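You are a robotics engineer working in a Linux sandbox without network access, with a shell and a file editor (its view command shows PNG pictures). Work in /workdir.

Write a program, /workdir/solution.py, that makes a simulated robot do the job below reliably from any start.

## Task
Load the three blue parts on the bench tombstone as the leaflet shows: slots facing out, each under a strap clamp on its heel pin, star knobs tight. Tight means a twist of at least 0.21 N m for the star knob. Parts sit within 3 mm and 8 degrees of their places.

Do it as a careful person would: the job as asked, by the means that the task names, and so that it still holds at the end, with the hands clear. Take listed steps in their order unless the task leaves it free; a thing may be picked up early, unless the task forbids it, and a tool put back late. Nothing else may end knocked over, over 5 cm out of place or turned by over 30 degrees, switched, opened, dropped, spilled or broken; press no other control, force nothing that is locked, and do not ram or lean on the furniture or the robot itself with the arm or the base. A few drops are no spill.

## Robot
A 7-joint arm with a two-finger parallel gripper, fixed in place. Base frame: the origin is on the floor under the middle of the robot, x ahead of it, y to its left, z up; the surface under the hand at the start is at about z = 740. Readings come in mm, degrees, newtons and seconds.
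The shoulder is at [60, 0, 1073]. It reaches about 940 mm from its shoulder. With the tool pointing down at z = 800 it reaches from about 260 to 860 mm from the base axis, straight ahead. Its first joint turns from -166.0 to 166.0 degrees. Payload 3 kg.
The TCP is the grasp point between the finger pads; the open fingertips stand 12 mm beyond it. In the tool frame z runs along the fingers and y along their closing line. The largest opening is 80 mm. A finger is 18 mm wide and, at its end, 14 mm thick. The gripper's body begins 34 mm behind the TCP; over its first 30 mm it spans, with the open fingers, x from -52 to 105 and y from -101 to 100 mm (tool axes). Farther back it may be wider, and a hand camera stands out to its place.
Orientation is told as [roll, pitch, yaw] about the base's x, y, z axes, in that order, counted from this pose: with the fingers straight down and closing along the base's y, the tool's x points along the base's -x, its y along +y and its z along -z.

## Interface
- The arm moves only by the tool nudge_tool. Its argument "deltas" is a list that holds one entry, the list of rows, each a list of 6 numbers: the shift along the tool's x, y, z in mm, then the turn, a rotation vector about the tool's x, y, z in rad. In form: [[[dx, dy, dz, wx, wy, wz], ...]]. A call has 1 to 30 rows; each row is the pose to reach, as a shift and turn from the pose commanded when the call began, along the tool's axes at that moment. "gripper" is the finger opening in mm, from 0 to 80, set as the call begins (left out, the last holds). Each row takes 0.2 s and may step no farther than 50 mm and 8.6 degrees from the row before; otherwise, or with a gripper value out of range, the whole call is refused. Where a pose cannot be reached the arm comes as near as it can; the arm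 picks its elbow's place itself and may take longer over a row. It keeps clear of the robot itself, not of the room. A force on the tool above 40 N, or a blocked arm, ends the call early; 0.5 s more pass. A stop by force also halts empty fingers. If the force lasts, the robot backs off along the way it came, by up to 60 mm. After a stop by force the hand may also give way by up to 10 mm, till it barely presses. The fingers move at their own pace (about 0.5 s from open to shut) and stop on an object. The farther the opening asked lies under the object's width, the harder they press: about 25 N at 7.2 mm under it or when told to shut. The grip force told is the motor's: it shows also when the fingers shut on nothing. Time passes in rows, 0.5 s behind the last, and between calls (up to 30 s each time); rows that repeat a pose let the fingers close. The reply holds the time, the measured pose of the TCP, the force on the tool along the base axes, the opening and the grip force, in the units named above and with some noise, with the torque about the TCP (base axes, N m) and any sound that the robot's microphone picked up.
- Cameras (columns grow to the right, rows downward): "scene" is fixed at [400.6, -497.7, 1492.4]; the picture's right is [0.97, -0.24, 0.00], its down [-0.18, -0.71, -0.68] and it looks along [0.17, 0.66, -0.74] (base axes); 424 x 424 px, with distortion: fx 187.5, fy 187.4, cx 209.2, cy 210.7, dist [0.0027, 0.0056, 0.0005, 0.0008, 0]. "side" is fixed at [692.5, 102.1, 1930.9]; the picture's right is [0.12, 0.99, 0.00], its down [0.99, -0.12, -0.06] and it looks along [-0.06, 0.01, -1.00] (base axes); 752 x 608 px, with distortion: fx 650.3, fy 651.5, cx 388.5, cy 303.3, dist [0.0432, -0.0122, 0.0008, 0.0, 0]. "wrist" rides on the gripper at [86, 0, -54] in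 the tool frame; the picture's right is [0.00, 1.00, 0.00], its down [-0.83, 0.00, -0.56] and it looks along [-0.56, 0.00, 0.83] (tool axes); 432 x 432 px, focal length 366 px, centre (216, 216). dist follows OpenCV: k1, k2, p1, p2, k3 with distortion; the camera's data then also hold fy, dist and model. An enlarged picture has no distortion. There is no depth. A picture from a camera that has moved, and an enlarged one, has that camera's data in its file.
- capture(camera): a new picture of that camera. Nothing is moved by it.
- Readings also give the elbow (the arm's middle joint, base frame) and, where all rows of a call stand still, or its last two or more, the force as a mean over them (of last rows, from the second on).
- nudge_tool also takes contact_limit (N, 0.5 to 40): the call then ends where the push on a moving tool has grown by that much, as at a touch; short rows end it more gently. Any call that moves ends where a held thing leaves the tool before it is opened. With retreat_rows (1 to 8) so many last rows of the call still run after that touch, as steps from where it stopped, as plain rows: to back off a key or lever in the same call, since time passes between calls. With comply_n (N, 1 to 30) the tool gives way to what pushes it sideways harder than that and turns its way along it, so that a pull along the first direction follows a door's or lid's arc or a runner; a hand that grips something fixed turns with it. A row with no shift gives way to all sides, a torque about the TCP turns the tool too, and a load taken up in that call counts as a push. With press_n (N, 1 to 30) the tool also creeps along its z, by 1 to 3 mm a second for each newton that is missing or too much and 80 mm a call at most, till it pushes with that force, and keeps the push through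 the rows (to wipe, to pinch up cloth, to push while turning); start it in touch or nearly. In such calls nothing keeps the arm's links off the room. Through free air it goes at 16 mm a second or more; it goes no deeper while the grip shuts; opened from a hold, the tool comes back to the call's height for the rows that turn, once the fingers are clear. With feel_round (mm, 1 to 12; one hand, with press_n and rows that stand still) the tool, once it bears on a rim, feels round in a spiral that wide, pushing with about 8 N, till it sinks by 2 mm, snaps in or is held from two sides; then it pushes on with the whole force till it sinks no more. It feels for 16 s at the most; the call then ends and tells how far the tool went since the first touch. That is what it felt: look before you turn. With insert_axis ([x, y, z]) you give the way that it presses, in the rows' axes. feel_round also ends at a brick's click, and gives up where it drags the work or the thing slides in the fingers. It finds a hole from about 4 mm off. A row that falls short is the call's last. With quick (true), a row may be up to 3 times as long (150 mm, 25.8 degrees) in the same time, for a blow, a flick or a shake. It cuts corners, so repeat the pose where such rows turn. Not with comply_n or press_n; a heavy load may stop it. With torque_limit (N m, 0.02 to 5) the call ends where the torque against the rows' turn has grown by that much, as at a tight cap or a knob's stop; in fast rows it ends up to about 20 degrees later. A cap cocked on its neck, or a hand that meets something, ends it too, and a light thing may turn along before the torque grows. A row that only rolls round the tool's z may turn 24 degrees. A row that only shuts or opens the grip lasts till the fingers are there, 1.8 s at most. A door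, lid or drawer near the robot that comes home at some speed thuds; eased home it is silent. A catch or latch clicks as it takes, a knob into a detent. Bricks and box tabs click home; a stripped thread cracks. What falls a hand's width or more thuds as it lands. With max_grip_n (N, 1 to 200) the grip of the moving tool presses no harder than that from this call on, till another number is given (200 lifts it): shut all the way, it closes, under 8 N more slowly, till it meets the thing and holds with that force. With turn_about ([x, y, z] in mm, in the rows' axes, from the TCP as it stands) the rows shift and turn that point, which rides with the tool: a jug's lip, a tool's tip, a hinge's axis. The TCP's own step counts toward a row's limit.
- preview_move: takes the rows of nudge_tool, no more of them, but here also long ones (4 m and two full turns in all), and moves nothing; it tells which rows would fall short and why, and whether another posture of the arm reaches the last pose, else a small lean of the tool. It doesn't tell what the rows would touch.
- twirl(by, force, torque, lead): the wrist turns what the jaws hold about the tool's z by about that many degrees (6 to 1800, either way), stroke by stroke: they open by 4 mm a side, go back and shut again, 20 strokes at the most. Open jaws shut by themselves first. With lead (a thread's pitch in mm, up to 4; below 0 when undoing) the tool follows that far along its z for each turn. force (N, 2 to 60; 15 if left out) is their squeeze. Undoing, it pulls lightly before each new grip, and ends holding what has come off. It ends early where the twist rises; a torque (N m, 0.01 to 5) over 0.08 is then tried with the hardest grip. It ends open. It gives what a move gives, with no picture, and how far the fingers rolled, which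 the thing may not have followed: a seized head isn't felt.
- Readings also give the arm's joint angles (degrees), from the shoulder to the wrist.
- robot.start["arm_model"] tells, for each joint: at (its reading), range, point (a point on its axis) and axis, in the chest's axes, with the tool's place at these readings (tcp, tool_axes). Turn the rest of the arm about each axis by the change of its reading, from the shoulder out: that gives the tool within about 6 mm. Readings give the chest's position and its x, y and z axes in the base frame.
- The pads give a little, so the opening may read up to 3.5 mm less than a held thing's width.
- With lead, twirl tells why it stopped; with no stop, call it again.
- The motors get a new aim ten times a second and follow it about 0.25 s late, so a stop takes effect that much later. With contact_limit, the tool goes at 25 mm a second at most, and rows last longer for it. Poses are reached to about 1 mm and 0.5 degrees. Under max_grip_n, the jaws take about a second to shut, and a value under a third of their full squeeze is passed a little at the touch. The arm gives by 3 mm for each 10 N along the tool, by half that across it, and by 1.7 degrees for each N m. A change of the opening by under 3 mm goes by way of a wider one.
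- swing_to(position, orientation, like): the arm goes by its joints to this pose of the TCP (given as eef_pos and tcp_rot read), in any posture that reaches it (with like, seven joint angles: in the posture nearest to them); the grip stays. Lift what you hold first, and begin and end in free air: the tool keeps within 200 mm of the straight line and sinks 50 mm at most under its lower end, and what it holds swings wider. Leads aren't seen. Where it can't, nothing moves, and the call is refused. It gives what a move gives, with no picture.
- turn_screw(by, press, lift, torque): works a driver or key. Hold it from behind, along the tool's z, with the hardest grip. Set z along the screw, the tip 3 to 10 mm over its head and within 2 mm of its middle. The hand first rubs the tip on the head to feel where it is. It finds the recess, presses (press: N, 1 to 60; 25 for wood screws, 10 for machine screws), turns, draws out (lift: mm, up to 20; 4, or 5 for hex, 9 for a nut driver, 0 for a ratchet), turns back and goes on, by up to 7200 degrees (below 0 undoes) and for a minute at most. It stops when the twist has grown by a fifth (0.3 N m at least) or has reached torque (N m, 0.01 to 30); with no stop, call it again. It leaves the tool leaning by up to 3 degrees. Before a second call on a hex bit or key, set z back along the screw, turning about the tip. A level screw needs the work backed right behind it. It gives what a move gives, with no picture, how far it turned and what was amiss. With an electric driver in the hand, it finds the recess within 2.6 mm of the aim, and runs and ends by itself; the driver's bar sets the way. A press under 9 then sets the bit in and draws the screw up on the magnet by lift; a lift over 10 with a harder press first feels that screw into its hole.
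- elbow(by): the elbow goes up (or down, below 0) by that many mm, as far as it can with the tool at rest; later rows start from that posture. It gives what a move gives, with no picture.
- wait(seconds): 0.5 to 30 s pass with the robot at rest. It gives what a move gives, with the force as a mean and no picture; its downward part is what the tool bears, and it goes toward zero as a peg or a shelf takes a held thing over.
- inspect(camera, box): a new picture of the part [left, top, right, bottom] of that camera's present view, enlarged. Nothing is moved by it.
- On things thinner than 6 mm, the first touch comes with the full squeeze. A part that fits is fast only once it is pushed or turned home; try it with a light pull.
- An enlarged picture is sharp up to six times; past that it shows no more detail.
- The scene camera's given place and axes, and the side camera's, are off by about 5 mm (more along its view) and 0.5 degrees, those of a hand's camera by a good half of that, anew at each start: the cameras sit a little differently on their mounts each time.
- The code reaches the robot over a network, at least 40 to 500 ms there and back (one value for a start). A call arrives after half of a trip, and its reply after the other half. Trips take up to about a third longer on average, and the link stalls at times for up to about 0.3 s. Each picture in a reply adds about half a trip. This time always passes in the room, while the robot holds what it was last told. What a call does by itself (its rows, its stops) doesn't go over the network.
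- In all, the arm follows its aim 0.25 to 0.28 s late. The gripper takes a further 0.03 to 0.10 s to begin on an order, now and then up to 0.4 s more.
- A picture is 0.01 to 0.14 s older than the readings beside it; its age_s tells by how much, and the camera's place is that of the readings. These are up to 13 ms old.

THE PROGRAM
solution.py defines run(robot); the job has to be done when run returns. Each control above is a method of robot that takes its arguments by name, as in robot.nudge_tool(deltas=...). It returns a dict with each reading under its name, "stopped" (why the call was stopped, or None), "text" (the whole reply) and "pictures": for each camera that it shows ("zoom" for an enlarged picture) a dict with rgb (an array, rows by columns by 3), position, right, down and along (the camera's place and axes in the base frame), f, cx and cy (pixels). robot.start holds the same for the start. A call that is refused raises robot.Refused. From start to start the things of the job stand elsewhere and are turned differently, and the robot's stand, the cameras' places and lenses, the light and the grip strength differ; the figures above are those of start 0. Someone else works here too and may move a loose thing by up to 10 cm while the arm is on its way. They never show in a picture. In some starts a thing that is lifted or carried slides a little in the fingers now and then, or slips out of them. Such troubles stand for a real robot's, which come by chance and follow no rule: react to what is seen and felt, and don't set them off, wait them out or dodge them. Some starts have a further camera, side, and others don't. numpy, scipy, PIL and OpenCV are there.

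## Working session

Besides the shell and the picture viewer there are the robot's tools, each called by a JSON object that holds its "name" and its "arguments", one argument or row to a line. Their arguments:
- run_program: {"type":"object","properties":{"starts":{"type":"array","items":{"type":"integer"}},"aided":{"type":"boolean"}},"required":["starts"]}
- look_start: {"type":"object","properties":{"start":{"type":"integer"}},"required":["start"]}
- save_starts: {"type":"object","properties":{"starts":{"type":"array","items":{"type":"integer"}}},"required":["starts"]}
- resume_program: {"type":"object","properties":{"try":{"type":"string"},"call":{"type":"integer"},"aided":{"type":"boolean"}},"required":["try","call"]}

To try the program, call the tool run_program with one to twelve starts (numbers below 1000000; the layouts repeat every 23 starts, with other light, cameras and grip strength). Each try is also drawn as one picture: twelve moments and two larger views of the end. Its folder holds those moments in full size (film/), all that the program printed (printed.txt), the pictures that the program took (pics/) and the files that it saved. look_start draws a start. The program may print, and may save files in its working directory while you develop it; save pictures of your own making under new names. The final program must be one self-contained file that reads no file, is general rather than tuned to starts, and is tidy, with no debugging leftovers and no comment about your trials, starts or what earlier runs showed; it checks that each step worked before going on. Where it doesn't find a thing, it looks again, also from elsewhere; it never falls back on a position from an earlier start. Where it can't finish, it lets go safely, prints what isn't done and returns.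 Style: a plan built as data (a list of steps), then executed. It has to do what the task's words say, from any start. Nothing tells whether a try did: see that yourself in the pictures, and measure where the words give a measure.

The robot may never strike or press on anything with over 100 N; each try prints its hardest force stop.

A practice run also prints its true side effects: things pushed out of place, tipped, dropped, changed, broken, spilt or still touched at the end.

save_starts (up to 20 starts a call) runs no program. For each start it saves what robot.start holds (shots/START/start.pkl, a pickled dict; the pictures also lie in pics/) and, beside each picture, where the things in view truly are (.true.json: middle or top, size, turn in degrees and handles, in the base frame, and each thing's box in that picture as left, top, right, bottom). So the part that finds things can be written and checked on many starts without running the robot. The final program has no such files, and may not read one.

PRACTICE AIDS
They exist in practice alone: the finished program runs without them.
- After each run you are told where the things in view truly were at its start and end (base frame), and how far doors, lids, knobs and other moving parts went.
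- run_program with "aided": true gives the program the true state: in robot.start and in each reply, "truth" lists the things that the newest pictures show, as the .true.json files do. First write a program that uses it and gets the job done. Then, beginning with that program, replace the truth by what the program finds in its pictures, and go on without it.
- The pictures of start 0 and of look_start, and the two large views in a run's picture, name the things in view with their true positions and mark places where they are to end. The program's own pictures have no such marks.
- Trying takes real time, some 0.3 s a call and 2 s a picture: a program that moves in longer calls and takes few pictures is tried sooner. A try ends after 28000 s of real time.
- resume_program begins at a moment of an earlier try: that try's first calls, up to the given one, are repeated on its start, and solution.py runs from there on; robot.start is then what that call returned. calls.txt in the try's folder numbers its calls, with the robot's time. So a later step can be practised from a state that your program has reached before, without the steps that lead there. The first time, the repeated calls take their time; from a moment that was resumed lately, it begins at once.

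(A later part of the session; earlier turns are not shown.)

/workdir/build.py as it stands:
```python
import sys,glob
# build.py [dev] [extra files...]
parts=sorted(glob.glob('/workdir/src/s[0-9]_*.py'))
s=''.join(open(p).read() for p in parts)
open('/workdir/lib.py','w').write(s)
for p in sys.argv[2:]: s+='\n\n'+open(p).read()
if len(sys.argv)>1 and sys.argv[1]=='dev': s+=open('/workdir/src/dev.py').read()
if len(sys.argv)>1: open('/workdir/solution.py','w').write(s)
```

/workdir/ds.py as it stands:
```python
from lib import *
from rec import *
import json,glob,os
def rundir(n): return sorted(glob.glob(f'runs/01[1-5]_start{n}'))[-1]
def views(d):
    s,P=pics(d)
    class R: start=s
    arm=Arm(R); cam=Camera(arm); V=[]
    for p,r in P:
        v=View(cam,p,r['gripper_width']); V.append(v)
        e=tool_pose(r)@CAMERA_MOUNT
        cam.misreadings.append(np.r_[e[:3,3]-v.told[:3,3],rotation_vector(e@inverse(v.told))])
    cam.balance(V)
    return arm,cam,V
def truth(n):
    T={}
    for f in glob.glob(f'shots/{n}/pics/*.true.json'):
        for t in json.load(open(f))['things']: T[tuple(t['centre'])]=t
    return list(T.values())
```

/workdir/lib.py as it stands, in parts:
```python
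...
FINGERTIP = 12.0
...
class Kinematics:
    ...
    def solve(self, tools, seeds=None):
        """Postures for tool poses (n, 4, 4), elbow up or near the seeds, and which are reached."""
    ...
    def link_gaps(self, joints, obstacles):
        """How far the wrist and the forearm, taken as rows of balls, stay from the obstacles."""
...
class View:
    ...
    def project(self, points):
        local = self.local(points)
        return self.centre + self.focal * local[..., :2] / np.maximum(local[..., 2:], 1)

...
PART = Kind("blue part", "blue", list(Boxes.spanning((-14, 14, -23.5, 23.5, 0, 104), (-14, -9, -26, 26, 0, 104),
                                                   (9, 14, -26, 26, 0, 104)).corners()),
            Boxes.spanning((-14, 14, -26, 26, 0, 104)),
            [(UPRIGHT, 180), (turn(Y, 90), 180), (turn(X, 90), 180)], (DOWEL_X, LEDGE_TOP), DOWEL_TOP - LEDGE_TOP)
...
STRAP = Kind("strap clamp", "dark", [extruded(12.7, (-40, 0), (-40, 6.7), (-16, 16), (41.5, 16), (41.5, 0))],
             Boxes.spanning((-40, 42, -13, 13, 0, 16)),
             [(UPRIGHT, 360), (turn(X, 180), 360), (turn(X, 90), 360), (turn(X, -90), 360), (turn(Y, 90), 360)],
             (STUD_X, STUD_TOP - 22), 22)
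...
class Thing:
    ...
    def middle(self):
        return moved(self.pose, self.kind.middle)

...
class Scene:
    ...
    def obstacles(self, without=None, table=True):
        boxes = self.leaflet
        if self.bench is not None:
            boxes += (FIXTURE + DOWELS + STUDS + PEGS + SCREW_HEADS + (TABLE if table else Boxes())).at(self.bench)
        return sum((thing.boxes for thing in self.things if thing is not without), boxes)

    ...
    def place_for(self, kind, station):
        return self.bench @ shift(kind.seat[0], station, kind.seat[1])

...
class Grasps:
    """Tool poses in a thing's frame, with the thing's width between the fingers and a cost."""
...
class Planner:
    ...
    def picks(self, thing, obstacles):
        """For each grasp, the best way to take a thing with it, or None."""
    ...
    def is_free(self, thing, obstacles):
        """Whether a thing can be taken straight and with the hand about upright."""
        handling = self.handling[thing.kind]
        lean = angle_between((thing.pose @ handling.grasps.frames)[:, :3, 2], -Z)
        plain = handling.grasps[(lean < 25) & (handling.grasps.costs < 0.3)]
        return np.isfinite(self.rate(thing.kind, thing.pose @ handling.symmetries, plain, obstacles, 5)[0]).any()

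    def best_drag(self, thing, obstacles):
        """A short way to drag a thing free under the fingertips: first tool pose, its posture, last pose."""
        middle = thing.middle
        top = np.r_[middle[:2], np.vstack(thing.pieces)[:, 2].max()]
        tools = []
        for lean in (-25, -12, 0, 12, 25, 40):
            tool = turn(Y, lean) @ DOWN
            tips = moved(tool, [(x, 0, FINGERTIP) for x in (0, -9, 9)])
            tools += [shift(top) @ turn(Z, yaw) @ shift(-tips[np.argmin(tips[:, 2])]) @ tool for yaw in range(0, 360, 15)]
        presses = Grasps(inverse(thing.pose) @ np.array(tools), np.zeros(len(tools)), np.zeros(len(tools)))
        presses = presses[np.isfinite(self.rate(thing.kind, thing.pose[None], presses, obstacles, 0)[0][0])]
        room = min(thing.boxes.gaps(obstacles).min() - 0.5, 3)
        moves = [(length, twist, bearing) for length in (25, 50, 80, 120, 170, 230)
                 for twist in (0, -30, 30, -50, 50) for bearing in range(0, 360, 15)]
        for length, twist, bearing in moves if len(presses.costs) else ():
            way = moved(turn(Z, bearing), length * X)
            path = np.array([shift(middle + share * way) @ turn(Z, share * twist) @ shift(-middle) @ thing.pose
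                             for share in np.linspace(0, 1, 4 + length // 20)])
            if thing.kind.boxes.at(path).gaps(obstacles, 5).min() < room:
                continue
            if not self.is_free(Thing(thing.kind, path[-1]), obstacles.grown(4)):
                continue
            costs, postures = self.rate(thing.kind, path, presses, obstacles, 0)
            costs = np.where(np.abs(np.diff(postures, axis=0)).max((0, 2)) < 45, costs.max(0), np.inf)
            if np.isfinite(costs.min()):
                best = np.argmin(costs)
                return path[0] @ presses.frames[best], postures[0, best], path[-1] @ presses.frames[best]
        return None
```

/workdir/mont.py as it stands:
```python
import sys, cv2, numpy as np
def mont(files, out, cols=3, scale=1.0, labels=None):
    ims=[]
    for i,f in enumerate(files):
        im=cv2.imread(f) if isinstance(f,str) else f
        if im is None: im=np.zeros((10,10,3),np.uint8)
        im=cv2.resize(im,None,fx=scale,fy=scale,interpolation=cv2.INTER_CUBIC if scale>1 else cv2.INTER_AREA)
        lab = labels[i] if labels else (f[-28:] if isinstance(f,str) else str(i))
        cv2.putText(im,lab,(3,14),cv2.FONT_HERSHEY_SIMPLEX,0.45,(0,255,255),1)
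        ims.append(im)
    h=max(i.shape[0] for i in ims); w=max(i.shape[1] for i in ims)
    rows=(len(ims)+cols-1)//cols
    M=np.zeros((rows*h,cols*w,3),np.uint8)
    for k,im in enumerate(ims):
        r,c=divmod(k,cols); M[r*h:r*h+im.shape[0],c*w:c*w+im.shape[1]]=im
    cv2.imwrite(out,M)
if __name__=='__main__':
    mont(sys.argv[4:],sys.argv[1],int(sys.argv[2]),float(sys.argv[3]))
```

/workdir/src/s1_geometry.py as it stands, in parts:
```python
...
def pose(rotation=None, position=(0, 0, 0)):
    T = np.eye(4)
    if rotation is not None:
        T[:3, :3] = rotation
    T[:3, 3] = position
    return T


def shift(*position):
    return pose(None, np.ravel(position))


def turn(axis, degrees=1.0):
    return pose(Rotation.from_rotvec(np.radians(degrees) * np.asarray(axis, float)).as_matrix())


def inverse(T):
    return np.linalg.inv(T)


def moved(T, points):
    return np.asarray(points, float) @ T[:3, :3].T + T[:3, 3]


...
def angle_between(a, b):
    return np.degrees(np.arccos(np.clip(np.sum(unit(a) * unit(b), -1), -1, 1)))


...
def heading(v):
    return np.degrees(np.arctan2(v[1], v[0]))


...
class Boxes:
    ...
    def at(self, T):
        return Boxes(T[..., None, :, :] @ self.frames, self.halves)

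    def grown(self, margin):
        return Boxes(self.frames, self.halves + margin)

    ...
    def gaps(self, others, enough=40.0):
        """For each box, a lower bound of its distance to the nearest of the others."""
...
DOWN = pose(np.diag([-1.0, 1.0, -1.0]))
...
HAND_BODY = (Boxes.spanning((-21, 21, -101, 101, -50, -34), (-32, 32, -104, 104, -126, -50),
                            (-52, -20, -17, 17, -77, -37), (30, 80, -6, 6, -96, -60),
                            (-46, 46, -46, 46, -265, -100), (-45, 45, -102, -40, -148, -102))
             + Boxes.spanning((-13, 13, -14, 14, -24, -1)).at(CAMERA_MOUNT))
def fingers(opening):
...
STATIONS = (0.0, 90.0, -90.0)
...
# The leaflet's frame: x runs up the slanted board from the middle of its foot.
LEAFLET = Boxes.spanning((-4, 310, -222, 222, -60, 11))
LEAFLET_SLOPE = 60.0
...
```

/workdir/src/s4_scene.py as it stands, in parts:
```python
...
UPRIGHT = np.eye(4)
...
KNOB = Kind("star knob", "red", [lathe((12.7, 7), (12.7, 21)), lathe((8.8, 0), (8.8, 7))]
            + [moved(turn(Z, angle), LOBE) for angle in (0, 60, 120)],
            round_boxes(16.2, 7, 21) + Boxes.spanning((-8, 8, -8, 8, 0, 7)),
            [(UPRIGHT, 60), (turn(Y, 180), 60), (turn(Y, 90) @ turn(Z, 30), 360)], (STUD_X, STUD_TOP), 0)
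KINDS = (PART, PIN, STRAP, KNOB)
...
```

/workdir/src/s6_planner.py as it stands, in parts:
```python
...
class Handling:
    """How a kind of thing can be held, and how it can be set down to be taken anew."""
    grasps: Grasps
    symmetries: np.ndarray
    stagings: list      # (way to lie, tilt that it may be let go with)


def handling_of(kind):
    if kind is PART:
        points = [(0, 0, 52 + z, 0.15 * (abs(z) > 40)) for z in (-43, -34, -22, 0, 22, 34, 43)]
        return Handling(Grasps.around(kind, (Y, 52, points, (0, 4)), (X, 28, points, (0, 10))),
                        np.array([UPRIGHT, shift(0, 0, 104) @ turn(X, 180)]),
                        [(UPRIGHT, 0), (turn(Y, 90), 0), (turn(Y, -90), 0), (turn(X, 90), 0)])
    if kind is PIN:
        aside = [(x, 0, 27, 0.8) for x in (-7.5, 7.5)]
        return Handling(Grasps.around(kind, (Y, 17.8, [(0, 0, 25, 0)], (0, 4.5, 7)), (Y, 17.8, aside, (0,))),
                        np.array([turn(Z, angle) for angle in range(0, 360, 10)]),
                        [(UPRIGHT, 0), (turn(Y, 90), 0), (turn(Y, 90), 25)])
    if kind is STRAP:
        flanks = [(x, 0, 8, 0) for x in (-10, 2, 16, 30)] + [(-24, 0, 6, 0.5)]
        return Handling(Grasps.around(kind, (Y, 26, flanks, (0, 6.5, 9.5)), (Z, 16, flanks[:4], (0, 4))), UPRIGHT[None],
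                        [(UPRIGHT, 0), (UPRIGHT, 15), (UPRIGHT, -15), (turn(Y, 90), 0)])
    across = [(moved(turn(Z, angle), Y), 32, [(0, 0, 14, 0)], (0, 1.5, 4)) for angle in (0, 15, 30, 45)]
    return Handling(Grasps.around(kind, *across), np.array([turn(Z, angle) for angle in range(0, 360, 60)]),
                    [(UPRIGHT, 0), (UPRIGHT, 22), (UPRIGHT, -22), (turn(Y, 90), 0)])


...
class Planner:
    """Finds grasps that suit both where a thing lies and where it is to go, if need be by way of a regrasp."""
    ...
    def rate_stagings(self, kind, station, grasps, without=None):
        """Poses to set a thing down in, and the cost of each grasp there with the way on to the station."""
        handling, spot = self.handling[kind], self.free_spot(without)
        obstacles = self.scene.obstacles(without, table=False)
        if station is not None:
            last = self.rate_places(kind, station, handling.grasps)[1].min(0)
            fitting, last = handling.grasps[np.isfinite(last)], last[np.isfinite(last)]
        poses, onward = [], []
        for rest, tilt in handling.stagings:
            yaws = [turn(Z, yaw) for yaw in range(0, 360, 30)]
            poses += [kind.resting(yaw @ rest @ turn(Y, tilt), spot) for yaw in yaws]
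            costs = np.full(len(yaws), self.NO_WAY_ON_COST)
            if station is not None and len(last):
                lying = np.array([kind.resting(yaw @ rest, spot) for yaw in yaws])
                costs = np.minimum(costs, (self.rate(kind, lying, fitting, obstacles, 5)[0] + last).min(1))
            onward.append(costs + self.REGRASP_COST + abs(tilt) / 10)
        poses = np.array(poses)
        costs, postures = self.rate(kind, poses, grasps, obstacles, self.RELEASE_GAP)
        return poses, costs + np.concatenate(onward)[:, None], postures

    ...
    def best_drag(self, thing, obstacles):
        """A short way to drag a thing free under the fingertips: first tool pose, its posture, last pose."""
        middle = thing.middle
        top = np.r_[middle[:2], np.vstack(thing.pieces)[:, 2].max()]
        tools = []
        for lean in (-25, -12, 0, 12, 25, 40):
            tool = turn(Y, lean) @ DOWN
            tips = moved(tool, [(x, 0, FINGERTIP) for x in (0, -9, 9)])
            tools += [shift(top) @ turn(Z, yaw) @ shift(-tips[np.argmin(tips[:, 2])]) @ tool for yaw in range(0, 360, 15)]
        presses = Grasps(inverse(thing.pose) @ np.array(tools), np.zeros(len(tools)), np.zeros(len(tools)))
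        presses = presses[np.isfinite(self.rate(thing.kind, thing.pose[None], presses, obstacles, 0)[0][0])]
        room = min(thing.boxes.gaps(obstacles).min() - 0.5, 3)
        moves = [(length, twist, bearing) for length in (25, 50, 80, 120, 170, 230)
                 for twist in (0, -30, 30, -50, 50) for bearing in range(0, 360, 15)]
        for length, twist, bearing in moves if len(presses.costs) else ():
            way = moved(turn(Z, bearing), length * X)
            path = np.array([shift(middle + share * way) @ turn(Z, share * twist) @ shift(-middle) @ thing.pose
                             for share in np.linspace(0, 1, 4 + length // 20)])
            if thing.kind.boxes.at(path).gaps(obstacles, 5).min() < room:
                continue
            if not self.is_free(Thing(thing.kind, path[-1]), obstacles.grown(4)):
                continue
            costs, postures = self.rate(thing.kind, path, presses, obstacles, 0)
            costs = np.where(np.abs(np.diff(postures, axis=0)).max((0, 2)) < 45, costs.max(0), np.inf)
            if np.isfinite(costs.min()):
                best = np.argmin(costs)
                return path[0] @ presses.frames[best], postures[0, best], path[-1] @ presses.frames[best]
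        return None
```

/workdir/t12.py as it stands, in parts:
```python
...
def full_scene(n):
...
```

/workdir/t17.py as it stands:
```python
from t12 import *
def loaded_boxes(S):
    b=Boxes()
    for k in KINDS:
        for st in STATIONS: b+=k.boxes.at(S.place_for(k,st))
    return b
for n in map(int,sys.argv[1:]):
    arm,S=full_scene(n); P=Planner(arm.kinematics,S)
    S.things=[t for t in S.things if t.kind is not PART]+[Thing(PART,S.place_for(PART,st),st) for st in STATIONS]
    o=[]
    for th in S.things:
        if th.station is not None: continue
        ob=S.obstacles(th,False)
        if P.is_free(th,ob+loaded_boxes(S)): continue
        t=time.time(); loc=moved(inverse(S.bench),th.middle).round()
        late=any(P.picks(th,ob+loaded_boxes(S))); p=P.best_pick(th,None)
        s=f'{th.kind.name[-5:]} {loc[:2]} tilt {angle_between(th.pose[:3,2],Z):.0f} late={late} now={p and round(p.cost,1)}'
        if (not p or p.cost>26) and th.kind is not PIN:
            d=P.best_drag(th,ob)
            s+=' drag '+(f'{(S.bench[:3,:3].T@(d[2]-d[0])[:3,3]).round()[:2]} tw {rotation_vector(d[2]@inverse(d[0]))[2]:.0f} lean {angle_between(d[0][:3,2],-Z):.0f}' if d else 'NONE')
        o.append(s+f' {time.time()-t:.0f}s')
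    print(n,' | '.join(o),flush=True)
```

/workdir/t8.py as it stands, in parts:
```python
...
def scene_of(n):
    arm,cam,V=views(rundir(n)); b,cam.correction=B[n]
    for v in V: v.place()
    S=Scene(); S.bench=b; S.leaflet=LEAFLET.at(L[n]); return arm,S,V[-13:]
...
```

```bash
cd /workdir; sed -i 's/plain = handling.grasps\[(lean < 25) \& (handling.grasps.costs < 0.3)\]/plain = handling.grasps[lean < 25]/' src/s6_planner.py; python3 build.py; export OMP_NUM_THREADS=1 OPENBLAS_NUM_THREADS=1; (python3 t17.py 1 4 5 7 8 9 > v/d1.txt 2>&1 & python3 t17.py 10 11 12 13 17 19 20 > v/d2.txt 2>&1; wait); cat v/d1.txt v/d2.txt; cat > t18.py <<'E'
from t12 import *
n=1; arm,S=full_scene(n); P=Planner(arm.kinematics,S); K=arm.kinematics
S.things=[t for t in S.things if t.kind is not PART]
th=min(S.things,key=lambda t:np.linalg.norm(moved(inverse(S.bench),t.middle)[:2]-(116,-14)))
print(inverse(S.bench)@L[n], heading(S.bench[:3,0]),S.bench[:3,3]); ob=S.obstacles(th,False)
for lean in (-25,-12,-6,0,6,12,25):
  for yaw in (0,180):
    T=shift(*th.middle[:2],740+21+13)@turn(Z,heading(S.bench[:3,0])+yaw)@turn(Y,lean)@DOWN
    q,ok=K.solve(T[None]); print(lean,yaw,(HAND_BODY.grown(2.5)+fingers(0)).at(T).gaps(ob).round(),ok,K.link_gaps(q,ob).round())
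E
python3 t18.py
```

```text
1  knob [116. -14.] tilt 0 late=False now=None drag NONE 0s
4 clamp [-116.   41.] tilt 0 late=False now=None drag [-12.  22.] tw -30 lean 0 0s |  knob [ 145. -109.] tilt 0 late=False now=None drag [ -6. -24.] tw -0 lean 0 1s
5 clamp [ 140. -135.] tilt 0 late=False now=None drag NONE 2s
7 clamp [ 140. -425.] tilt 0 late=False now=None drag [-18.  18.] tw -0 lean 40 1s
8 l pin [155. 109.] tilt 0 late=False now=28.3 5s | l pin [141.  58.] tilt 0 late=True now=25.1 3s |  knob [156. -52.] tilt 0 late=True now=25.1 0s
9  knob [ 130. -107.] tilt 0 late=False now=None drag [  6. -24.] tw -0 lean 0 1s
10 clamp [-106.  -18.] tilt 0 late=False now=None drag [-18.  18.] tw 30 lean 0 0s
11  knob [  11. -192.] tilt 0 late=False now=25.6 0s
12 clamp [138. -89.] tilt 0 late=False now=None drag [  -0. -170.] tw -0 lean 0 1s
13 
17 
19  knob [145.  50.] tilt 0 late=False now=23.2 0s
20 clamp [ 152. -113.] tilt 0 late=False now=26.1 drag [ -0. -25.] tw 30 lean 0 1s
[[ 4.99695414e-01 -3.48994967e-02 -8.65497845e-01  2.02883216e+02]
 [ 1.74497484e-02  9.99390827e-01 -3.02238507e-02 -1.38019494e+02]
 [ 8.66025404e-01  0.00000000e+00  5.00000000e-01  0.00000000e+00]
 [ 0.00000000e+00  0.00000000e+00  0.00000000e+00  1.00000000e+00]] 0.02323437800664124 [700.16558777 110.04857447 740.0161124 ]
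-25 0 [  7. -35.  32. -66. -45. -43. -25.  11.  12.  11.  12.] [ True] [-13.]
-25 180 [ 39.  39.  15.   0.  36.  36. -31.   7.  22.   7.  22.] [False] [-51.]
-12 0 [ 16.  -9.  40. -51. -23. -22. -33.   9.  14.   9.  14.] [ True] [-9.]
-12 180 [ 33.  26.   4.  17.  23.  24. -11.   5.  18.   5.  18.] [False] [3.]
-6 0 [ 21.   4.  40. -42. -10.  -9. -38.   8.  15.   8.  15.] [ True] [-6.]
-6 180 [30. 21. -0. 25. 12. 13. -0.  5. 17.  5. 17.] [ True] [18.]
0 0 [ 27.  16.  40. -32.   2.   3. -44.   6.  16.   6.  16.] [ True] [4.]
0 180 [27. 16. -4. 35.  2.  3. 11.  6. 16.  6. 16.] [ True] [4.]
6 0 [ 30.  21.  40. -26.  12.  13. -51.   5.  17.   5.  17.] [ True] [18.]
6 180 [ 21.   4. -12.  40. -10.  -9.  23.   8.  15.   8.  15.] [ True] [-6.]
12 0 [ 33.  26.  36. -19.  23.  24. -48.   5.  18.   5.  18.] [False] [2.]
12 180 [ 16.  -9. -20.  40. -23. -22.  33.   9.  14.   9.  14.] [ True] [-9.]
25 0 [ 39.  39.  26.  -0.  36.  40. -25.   7.  22.   7.  22.] [False] [-51.]
25 180 [  7. -35. -33.  34. -45. -43.  40.  11.  12.  11.  12.] [ True] [-13.]
```

```bash
cd /workdir; cat > t19.py <<'E'
from t8 import *
from mont import mont
ims=[]
for n in (1,5):
    arm,S,V=scene_of(n); B0=L[n]
    for v in (V[3],V[4],V[6],V[7]):
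        im=cv2.resize(v.rgb,None,fx=1.2,fy=1.2,interpolation=cv2.INTER_CUBIC).clip(0,255).astype(np.uint8)[...,::-1].copy()
        P=v.project(moved(B0,[(0,-210,0),(297,-210,0),(297,210,0),(0,210,0)]))*1.2
        cv2.polylines(im,[P.round().astype(np.int32)],True,(0,0,255),1)
        ims.append(im)
mont(ims,'v/a.png',4,0.9)
E
python3 t19.py; cat shots/1/pics/000_scene.true.json | head -c 1500
```

```text
{"time_s": 0.0, "things": [{"name": "blue part", "centre": [879.0, 345.0, 792.0], "size": [52.0, 28.0, 104.0], "yaw": 102.0, "tilt": 0, "foot_top_z": [740.0, 844.0], "box": [134, 198, 151, 220]}, {"name": "heel pin", "centre": [850.0, -321.0, 757.0], "size": [18.0, 18.0, 34.0], "yaw": 117.0, "tilt": 0, "foot_top_z": [740.0, 774.0]}, {"name": "strap clamp", "centre": [490.0, -83.0, 748.0], "size": [26.0, 82.0, 16.0], "yaw": 6.0, "tilt": 0, "foot_top_z": [740.0, 756.0], "box": [249, 221, 264, 231]}, {"name": "blue part", "centre": [616.0, 387.0, 804.0], "size": [52.0, 28.0, 104.0], "yaw": -31.0, "tilt": 0, "foot_top_z": [752.0, 856.0], "box": [146, 227, 160, 255]}, {"name": "heel pin", "centre": [600.0, -103.0, 757.0], "size": [18.0, 18.0, 34.0], "yaw": -148.0, "tilt": 0, "foot_top_z": [740.0, 774.0]}, {"name": "strap clamp", "centre": [753.0, -315.0, 748.0], "size": [26.0, 82.0, 16.0], "yaw": 7.0, "tilt": 0, "foot_top_z": [740.0, 756.0], "box": [246, 187, 257, 194]}, {"name": "blue part", "centre": [707.0, 449.0, 804.0], "size": [52.0, 28.0, 104.0], "yaw": 122.0, "tilt": 0, "foot_top_z": [752.0, 856.0], "box": [121, 220, 141, 248]}, {"name": "heel pin", "centre": [539.0, 29.0, 757.0], "size": [18.0, 18.0, 34.0], "yaw": -158.0, "tilt": 0, "foot_top_z": [740.0, 774.0], "box": [231, 224, 235, 230]}, {"name": "strap clamp", "centre": [648.0, -216.0, 748.0], "size": [26.0,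 82.0, 16.0], "yaw": -116.0, "tilt": 0, "foot_top_z": [740.0, 756.0], "box": [249, 197, 257, 207]}, {"name": "s
```

View /workdir/v/a.png

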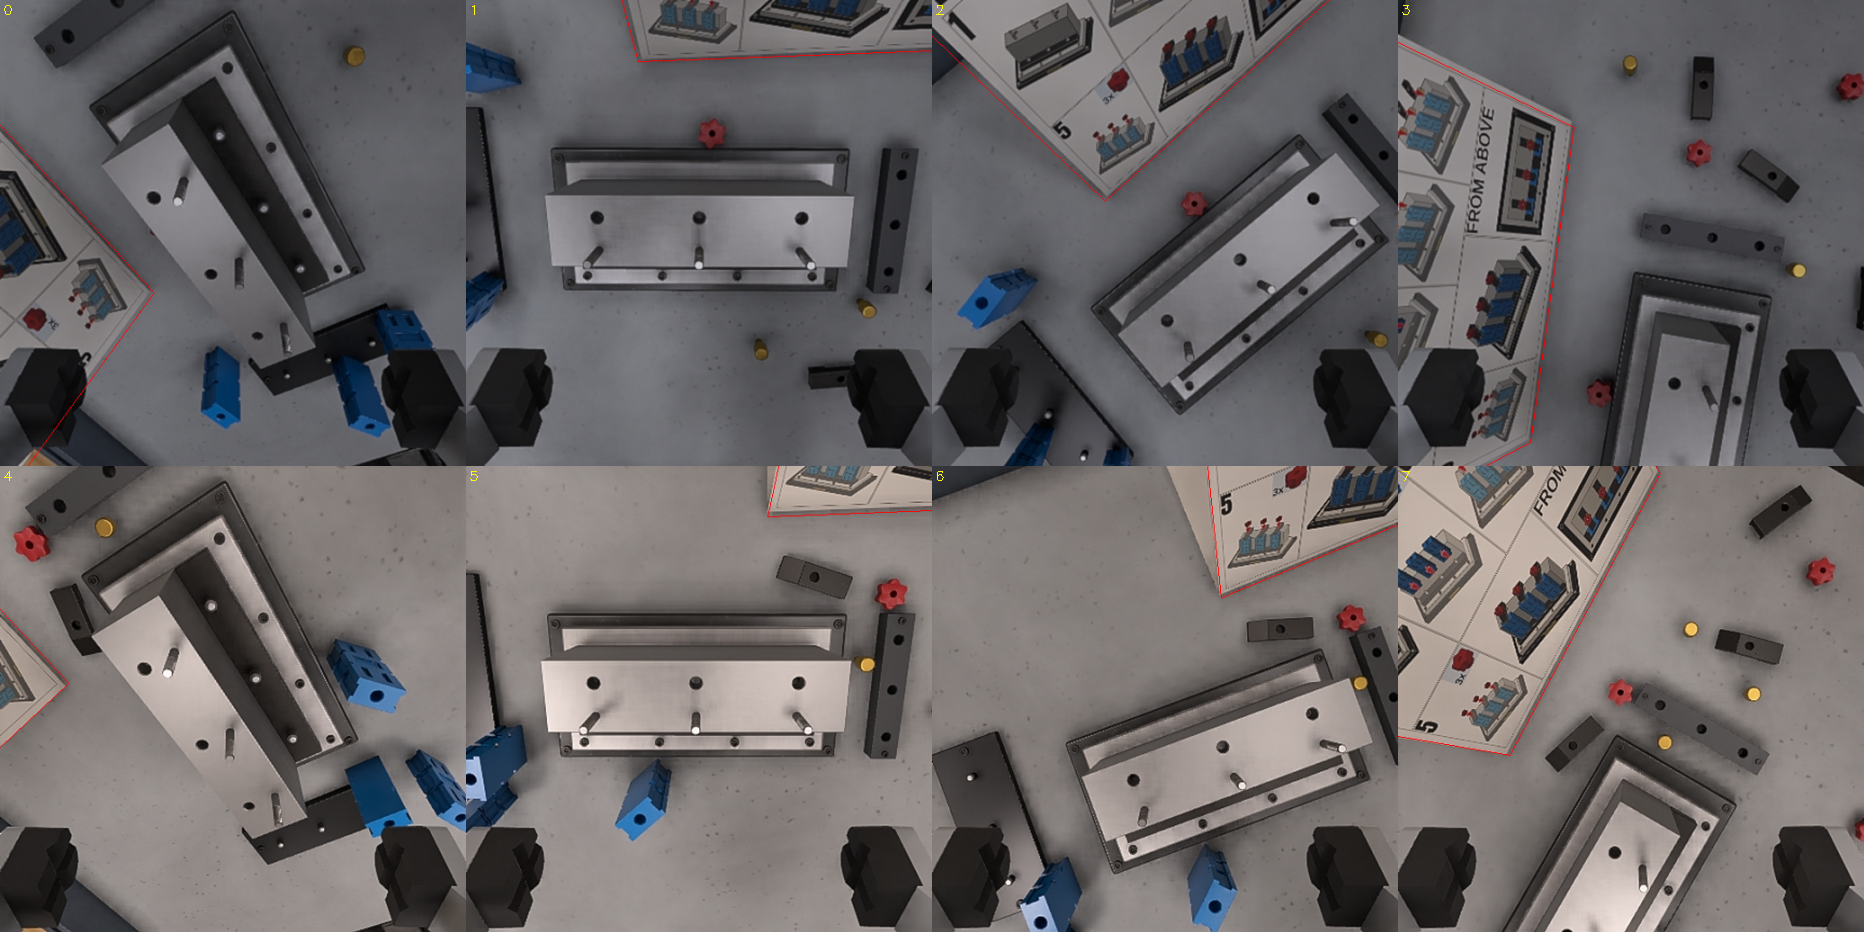

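```bash
cd /workdir; sed -i 's/LEAFLET = Boxes.spanning((-4, 310, -222, 222, -60, 11))/LEAFLET = Boxes.spanning((-4, 308, -220, 220, -130, 7))/' src/s1_geometry.py; python3 build.py; cat > t18.py <<'E'
from t12 import *
n=5; arm,S=full_scene(n); P=Planner(arm.kinematics,S); K=arm.kinematics
S.things=[t for t in S.things if t.kind is not PART]+[Thing(PART,S.place_for(PART,st),st) for st in STATIONS]
th=min(S.things,key=lambda t:np.linalg.norm(moved(inverse(S.bench),t.middle)[:2]-(140,-135)))
print((inverse(S.bench)@L[n])[:3,3], heading(S.bench[:3,0]),S.bench[:3,3], heading((inverse(S.bench)@th.pose)[:3,0])); ob=S.obstacles(th,False)
for tw in (0,-30,30,-50,50):
  print('twist',tw)
  for x in (125,140,160,180,200):
    print(x,''.join('#' if P.is_free(Thing(STRAP,S.bench@shift(x,y,8)@turn(Z,tw)@pose((inverse(S.bench)@th.pose)[:3,:3])@shift(-STRAP.middle)),ob.grown(4)) else '.' for y in range(-260,200,20)))
n=7; arm,S=full_scene(n); P=Planner(arm.kinematics,S)
th=min(S.things,key=lambda t:np.linalg.norm(moved(inverse(S.bench),t.middle)[:2]-(159,-196)))
pk=[p for p in P.picks(th,S.obstacles(th,False)) if p]
for p in pk: print((inverse(p.pose)@p.tool)[:3,3].round(), round(angle_between(p.tool[:3,2],-Z)), p.tool[2,0].round(2), round(p.cost,1))
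E
python3 t18.py
```

```text
[ 214.1879396  -289.92689924    0.        ] 0.05189581348227364 [650.32205415  60.21491417 740.43725086] -107.0518958134823
twist 0
125 #....................##
140 ....................###
160 ....................###
180 ............######..###
200 .............##########
twist -30
125 ..................#####
140 .................######
160 #.............#########
180 ...............########
200 ...............########
twist 30
125 ......................#
140 ......................#
160 .....................##
180 .............########..
200 ...........#####.......
twist -50
125 ..#####..##############
140 .######..##...#########
160 ########..#############
180 ########.......########
200 ###............########
twist 50
125 .......................
140 .......................
160 .................####..
180 ............#########.#
200 ...........#########...
[ 0. -0. 21.] 0 -0.0 0.4
[ 0. -0. 18.] 0 -0.0 0.6
[-1.  0. 18.] 8 0.13 2.1
[ 1.  0. 18.] 8 -0.13 1.0
[ 0.  0. 21.] 0 -0.0 0.4
[ 0.  0. 18.] 0 -0.0 0.6
[-1.  0. 18.] 8 -0.13 1.0
[ 1.  0. 18.] 8 0.13 2.1
```

```bash
cd /workdir; python3 - <<'E'
def sub(f,a,b):
    s=open(f).read(); assert a in s,(f,a); open(f,'w').write(s.replace(a,b))
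f='src/s6_planner.py'
sub(f,'[(UPRIGHT, 0), (turn(Y, 90), 0), (turn(Y, 90), 25)])','[(turn(Y, 90), 25)])')
sub(f,'[(UPRIGHT, 0), (turn(Y, 90), 0), (turn(Y, -90), 0), (turn(X, 90), 0)])','[(turn(Y, -90), 0)])')
sub(f,'[(UPRIGHT, 0), (UPRIGHT, 15), (UPRIGHT, -15), (turn(Y, 90), 0)])','[(UPRIGHT, 15), (UPRIGHT, -15)])')
sub(f,'[(UPRIGHT, 0), (UPRIGHT, 22), (UPRIGHT, -22), (turn(Y, 90), 0)])','[(UPRIGHT, 22), (UPRIGHT, -22)])')
sub(f,'stagings: list      # (way to lie, tilt that it may be let go with)','stagings: list      # besides its plain ways to lie: (way to lie, tilt that it may be let go with)')
sub(f,'for rest, tilt in handling.stagings:','for rest, tilt in [(rest, 0) for rest, _ in kind.rests] + handling.stagings:')
sub(f,'onward.append(costs + self.REGRASP_COST + abs(tilt) / 10)','onward.append(costs + self.REGRASP_COST + abs(tilt) / 10 + 0.3 * (rest is not UPRIGHT))')
sub(f,'''        moves = [(length, twist, bearing) for length in (25, 50, 80, 120, 170, 230)
                 for twist in (0, -30, 30, -50, 50) for bearing in range(0, 360, 15)]
''','''        moves = [(length, twist, bearing) for length in (25, 50, 75, 100, 130, 160, 200, 240)
                 for twist in ((0, -20, 20, -35, 35, -50, 50) if thing.kind is not KNOB else (0,)) for bearing in range(0, 360, 10)]
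''')
sub(f,'for lean in (-25, -12, 0, 12, 25, 40):','for lean in (-25, -15, -8, 0, 8, 15, 25, 40):')
sub(f,'for yaw in range(0, 360, 15)]\n        presses','for yaw in range(0, 360, 10)]\n        presses')
sub(f,'shift(top) @ turn(Z, yaw) @ shift(-tips','shift(top) @ pose(self.scene.bench[:3, :3]) @ turn(Z, yaw) @ shift(-tips')
sub('src/s4_scene.py','(turn(Y, 90) @ turn(Z, 30), 360)','(turn(Y, 90) @ turn(Z, -30), 360)')
sub('t17.py','d=P.best_drag(th,ob)','d=P.best_drag(th,ob) or print("tight") or P.best_drag(th,ob.grown(-3))')
E
python3 build.py; export OMP_NUM_THREADS=1 OPENBLAS_NUM_THREADS=1; (python3 t17.py 1 4 5 7  > v/d1.txt 2>&1 & python3 t17.py 8 9 10 12 20 > v/d2.txt 2>&1; wait); cat v/d1.txt v/d2.txt;  python3 t12.py 12 13 22
```

```text
tight
1  knob [116. -14.] tilt 0 late=False now=None drag NONE 0s
4 clamp [-116.   41.] tilt 0 late=False now=None drag [-9. 23.] tw -20 lean 0 0s |  knob [ 145. -109.] tilt 0 late=False now=None drag [ -9. -23.] tw -0 lean 8 1s
tight
5 clamp [ 140. -135.] tilt 0 late=False now=None drag [  4. -25.] tw -50 lean 0 7s
7 clamp [ 140. -425.] tilt 0 late=False now=None drag [-19.  16.] tw 0 lean 40 1s
8 l pin [155. 109.] tilt 0 late=False now=28.3 6s | l pin [141.  58.] tilt 0 late=True now=25.1 3s |  knob [156. -52.] tilt 0 late=True now=24.7 1s
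9  knob [ 130. -107.] tilt 0 late=False now=None drag [  4. -25.] tw -0 lean 8 1s
10 clamp [-106.  -18.] tilt 0 late=False now=None drag [-16.  19.] tw 35 lean 0 1s
12 clamp [138. -89.] tilt 0 late=False now=None drag [ 17. -15.] tw -50 lean 8 1s
20 
12 31s l pin>stage c=10.3 lean 0>0 tilt90>90 | l pin c=6.1 lean 45>45 tilt90>0 | !!clamp [138. -89.   7.] r=749 |  knob>stage c=4.4 lean 22>22 tilt0>0
13 18s  part>stage c=6.9 lean 22>68 tilt90>0 | l pin c=5.9 lean 22>68 tilt90>0
22 30s  part>stage c=7.1 lean 30>60 tilt90>0 |  part>stage c=7.2 lean 22>68 tilt90>0 | l pin c=6.5 lean 30>60 tilt90>0 |  knob>stage c=4.5 lean 30>30 tilt0>0
```

```bash
cd /workdir; python3 - <<'E'
def sub(f,a,b):
    s=open(f).read(); assert a in s,(f,a); open(f,'w').write(s.replace(a,b))
f='src/s6_planner.py'
s=open(f).read()
i=s.index('        tools = []\n'); j=s.index('        presses = presses[np.isfinite')
s=s[:i]+'''        tools, costs = [], []
        for lean, tips in [(0, -7), (0, 0), (0, 7)] + [(lean, -9 * np.sign(lean)) for lean in (-25, -15, -7, 7, 15, 25, 40)]:
            for yaw in range(0, 360, 10):
                frame = pose(self.scene.bench[:3, :3], top) @ turn(Z, yaw) @ turn(Y, lean) @ DOWN
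                tools.append(frame @ shift(-tips, 0, -FINGERTIP))
                costs.append(0.05 * abs(tips))
        presses = Grasps(inverse(thing.pose) @ np.array(tools), np.zeros(len(tools)), np.array(costs))
'''+s[j:]
open(f,'w').write(s)
E
python3 build.py; python3 - <<'E'
from lib import *
for lean in (-25,25):
    print(lean, moved(turn(Y,lean)@DOWN,[(-9,0,12),(9,0,12)])[:,2])
E
export OMP_NUM_THREADS=1 OPENBLAS_NUM_THREADS=1; (python3 t17.py 1 4 5 7  > v/d1.txt 2>&1 & python3 t17.py 9 10 12 > v/d2.txt 2>&1; wait); cat v/d1.txt v/d2.txt
```

```text
-25 [ -7.07212909 -14.6792578 ]
25 [-14.6792578   -7.07212909]
tight
1  knob [116. -14.] tilt 0 late=False now=None drag [  -0. -160.] tw 0 lean 0 5s
4 clamp [-116.   41.] tilt 0 late=False now=None drag [-9. 23.] tw -20 lean 0 0s |  knob [ 145. -109.] tilt 0 late=False now=None drag [ -9. -23.] tw -0 lean 7 1s
5 clamp [ 140. -135.] tilt 0 late=False now=None drag [ 10. -18.] tw -50 lean 0 1s
7 clamp [ 140. -425.] tilt 0 late=False now=None drag [-19.  16.] tw 0 lean 40 1s
9  knob [ 130. -107.] tilt 0 late=False now=None drag [  4. -25.] tw -0 lean 0 1s
10 clamp [-106.  -18.] tilt 0 late=False now=None drag [-16.  19.] tw 35 lean 0 1s
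12 clamp [138. -89.] tilt 0 late=False now=None drag [ 16. -14.] tw -50 lean 7 1s
```

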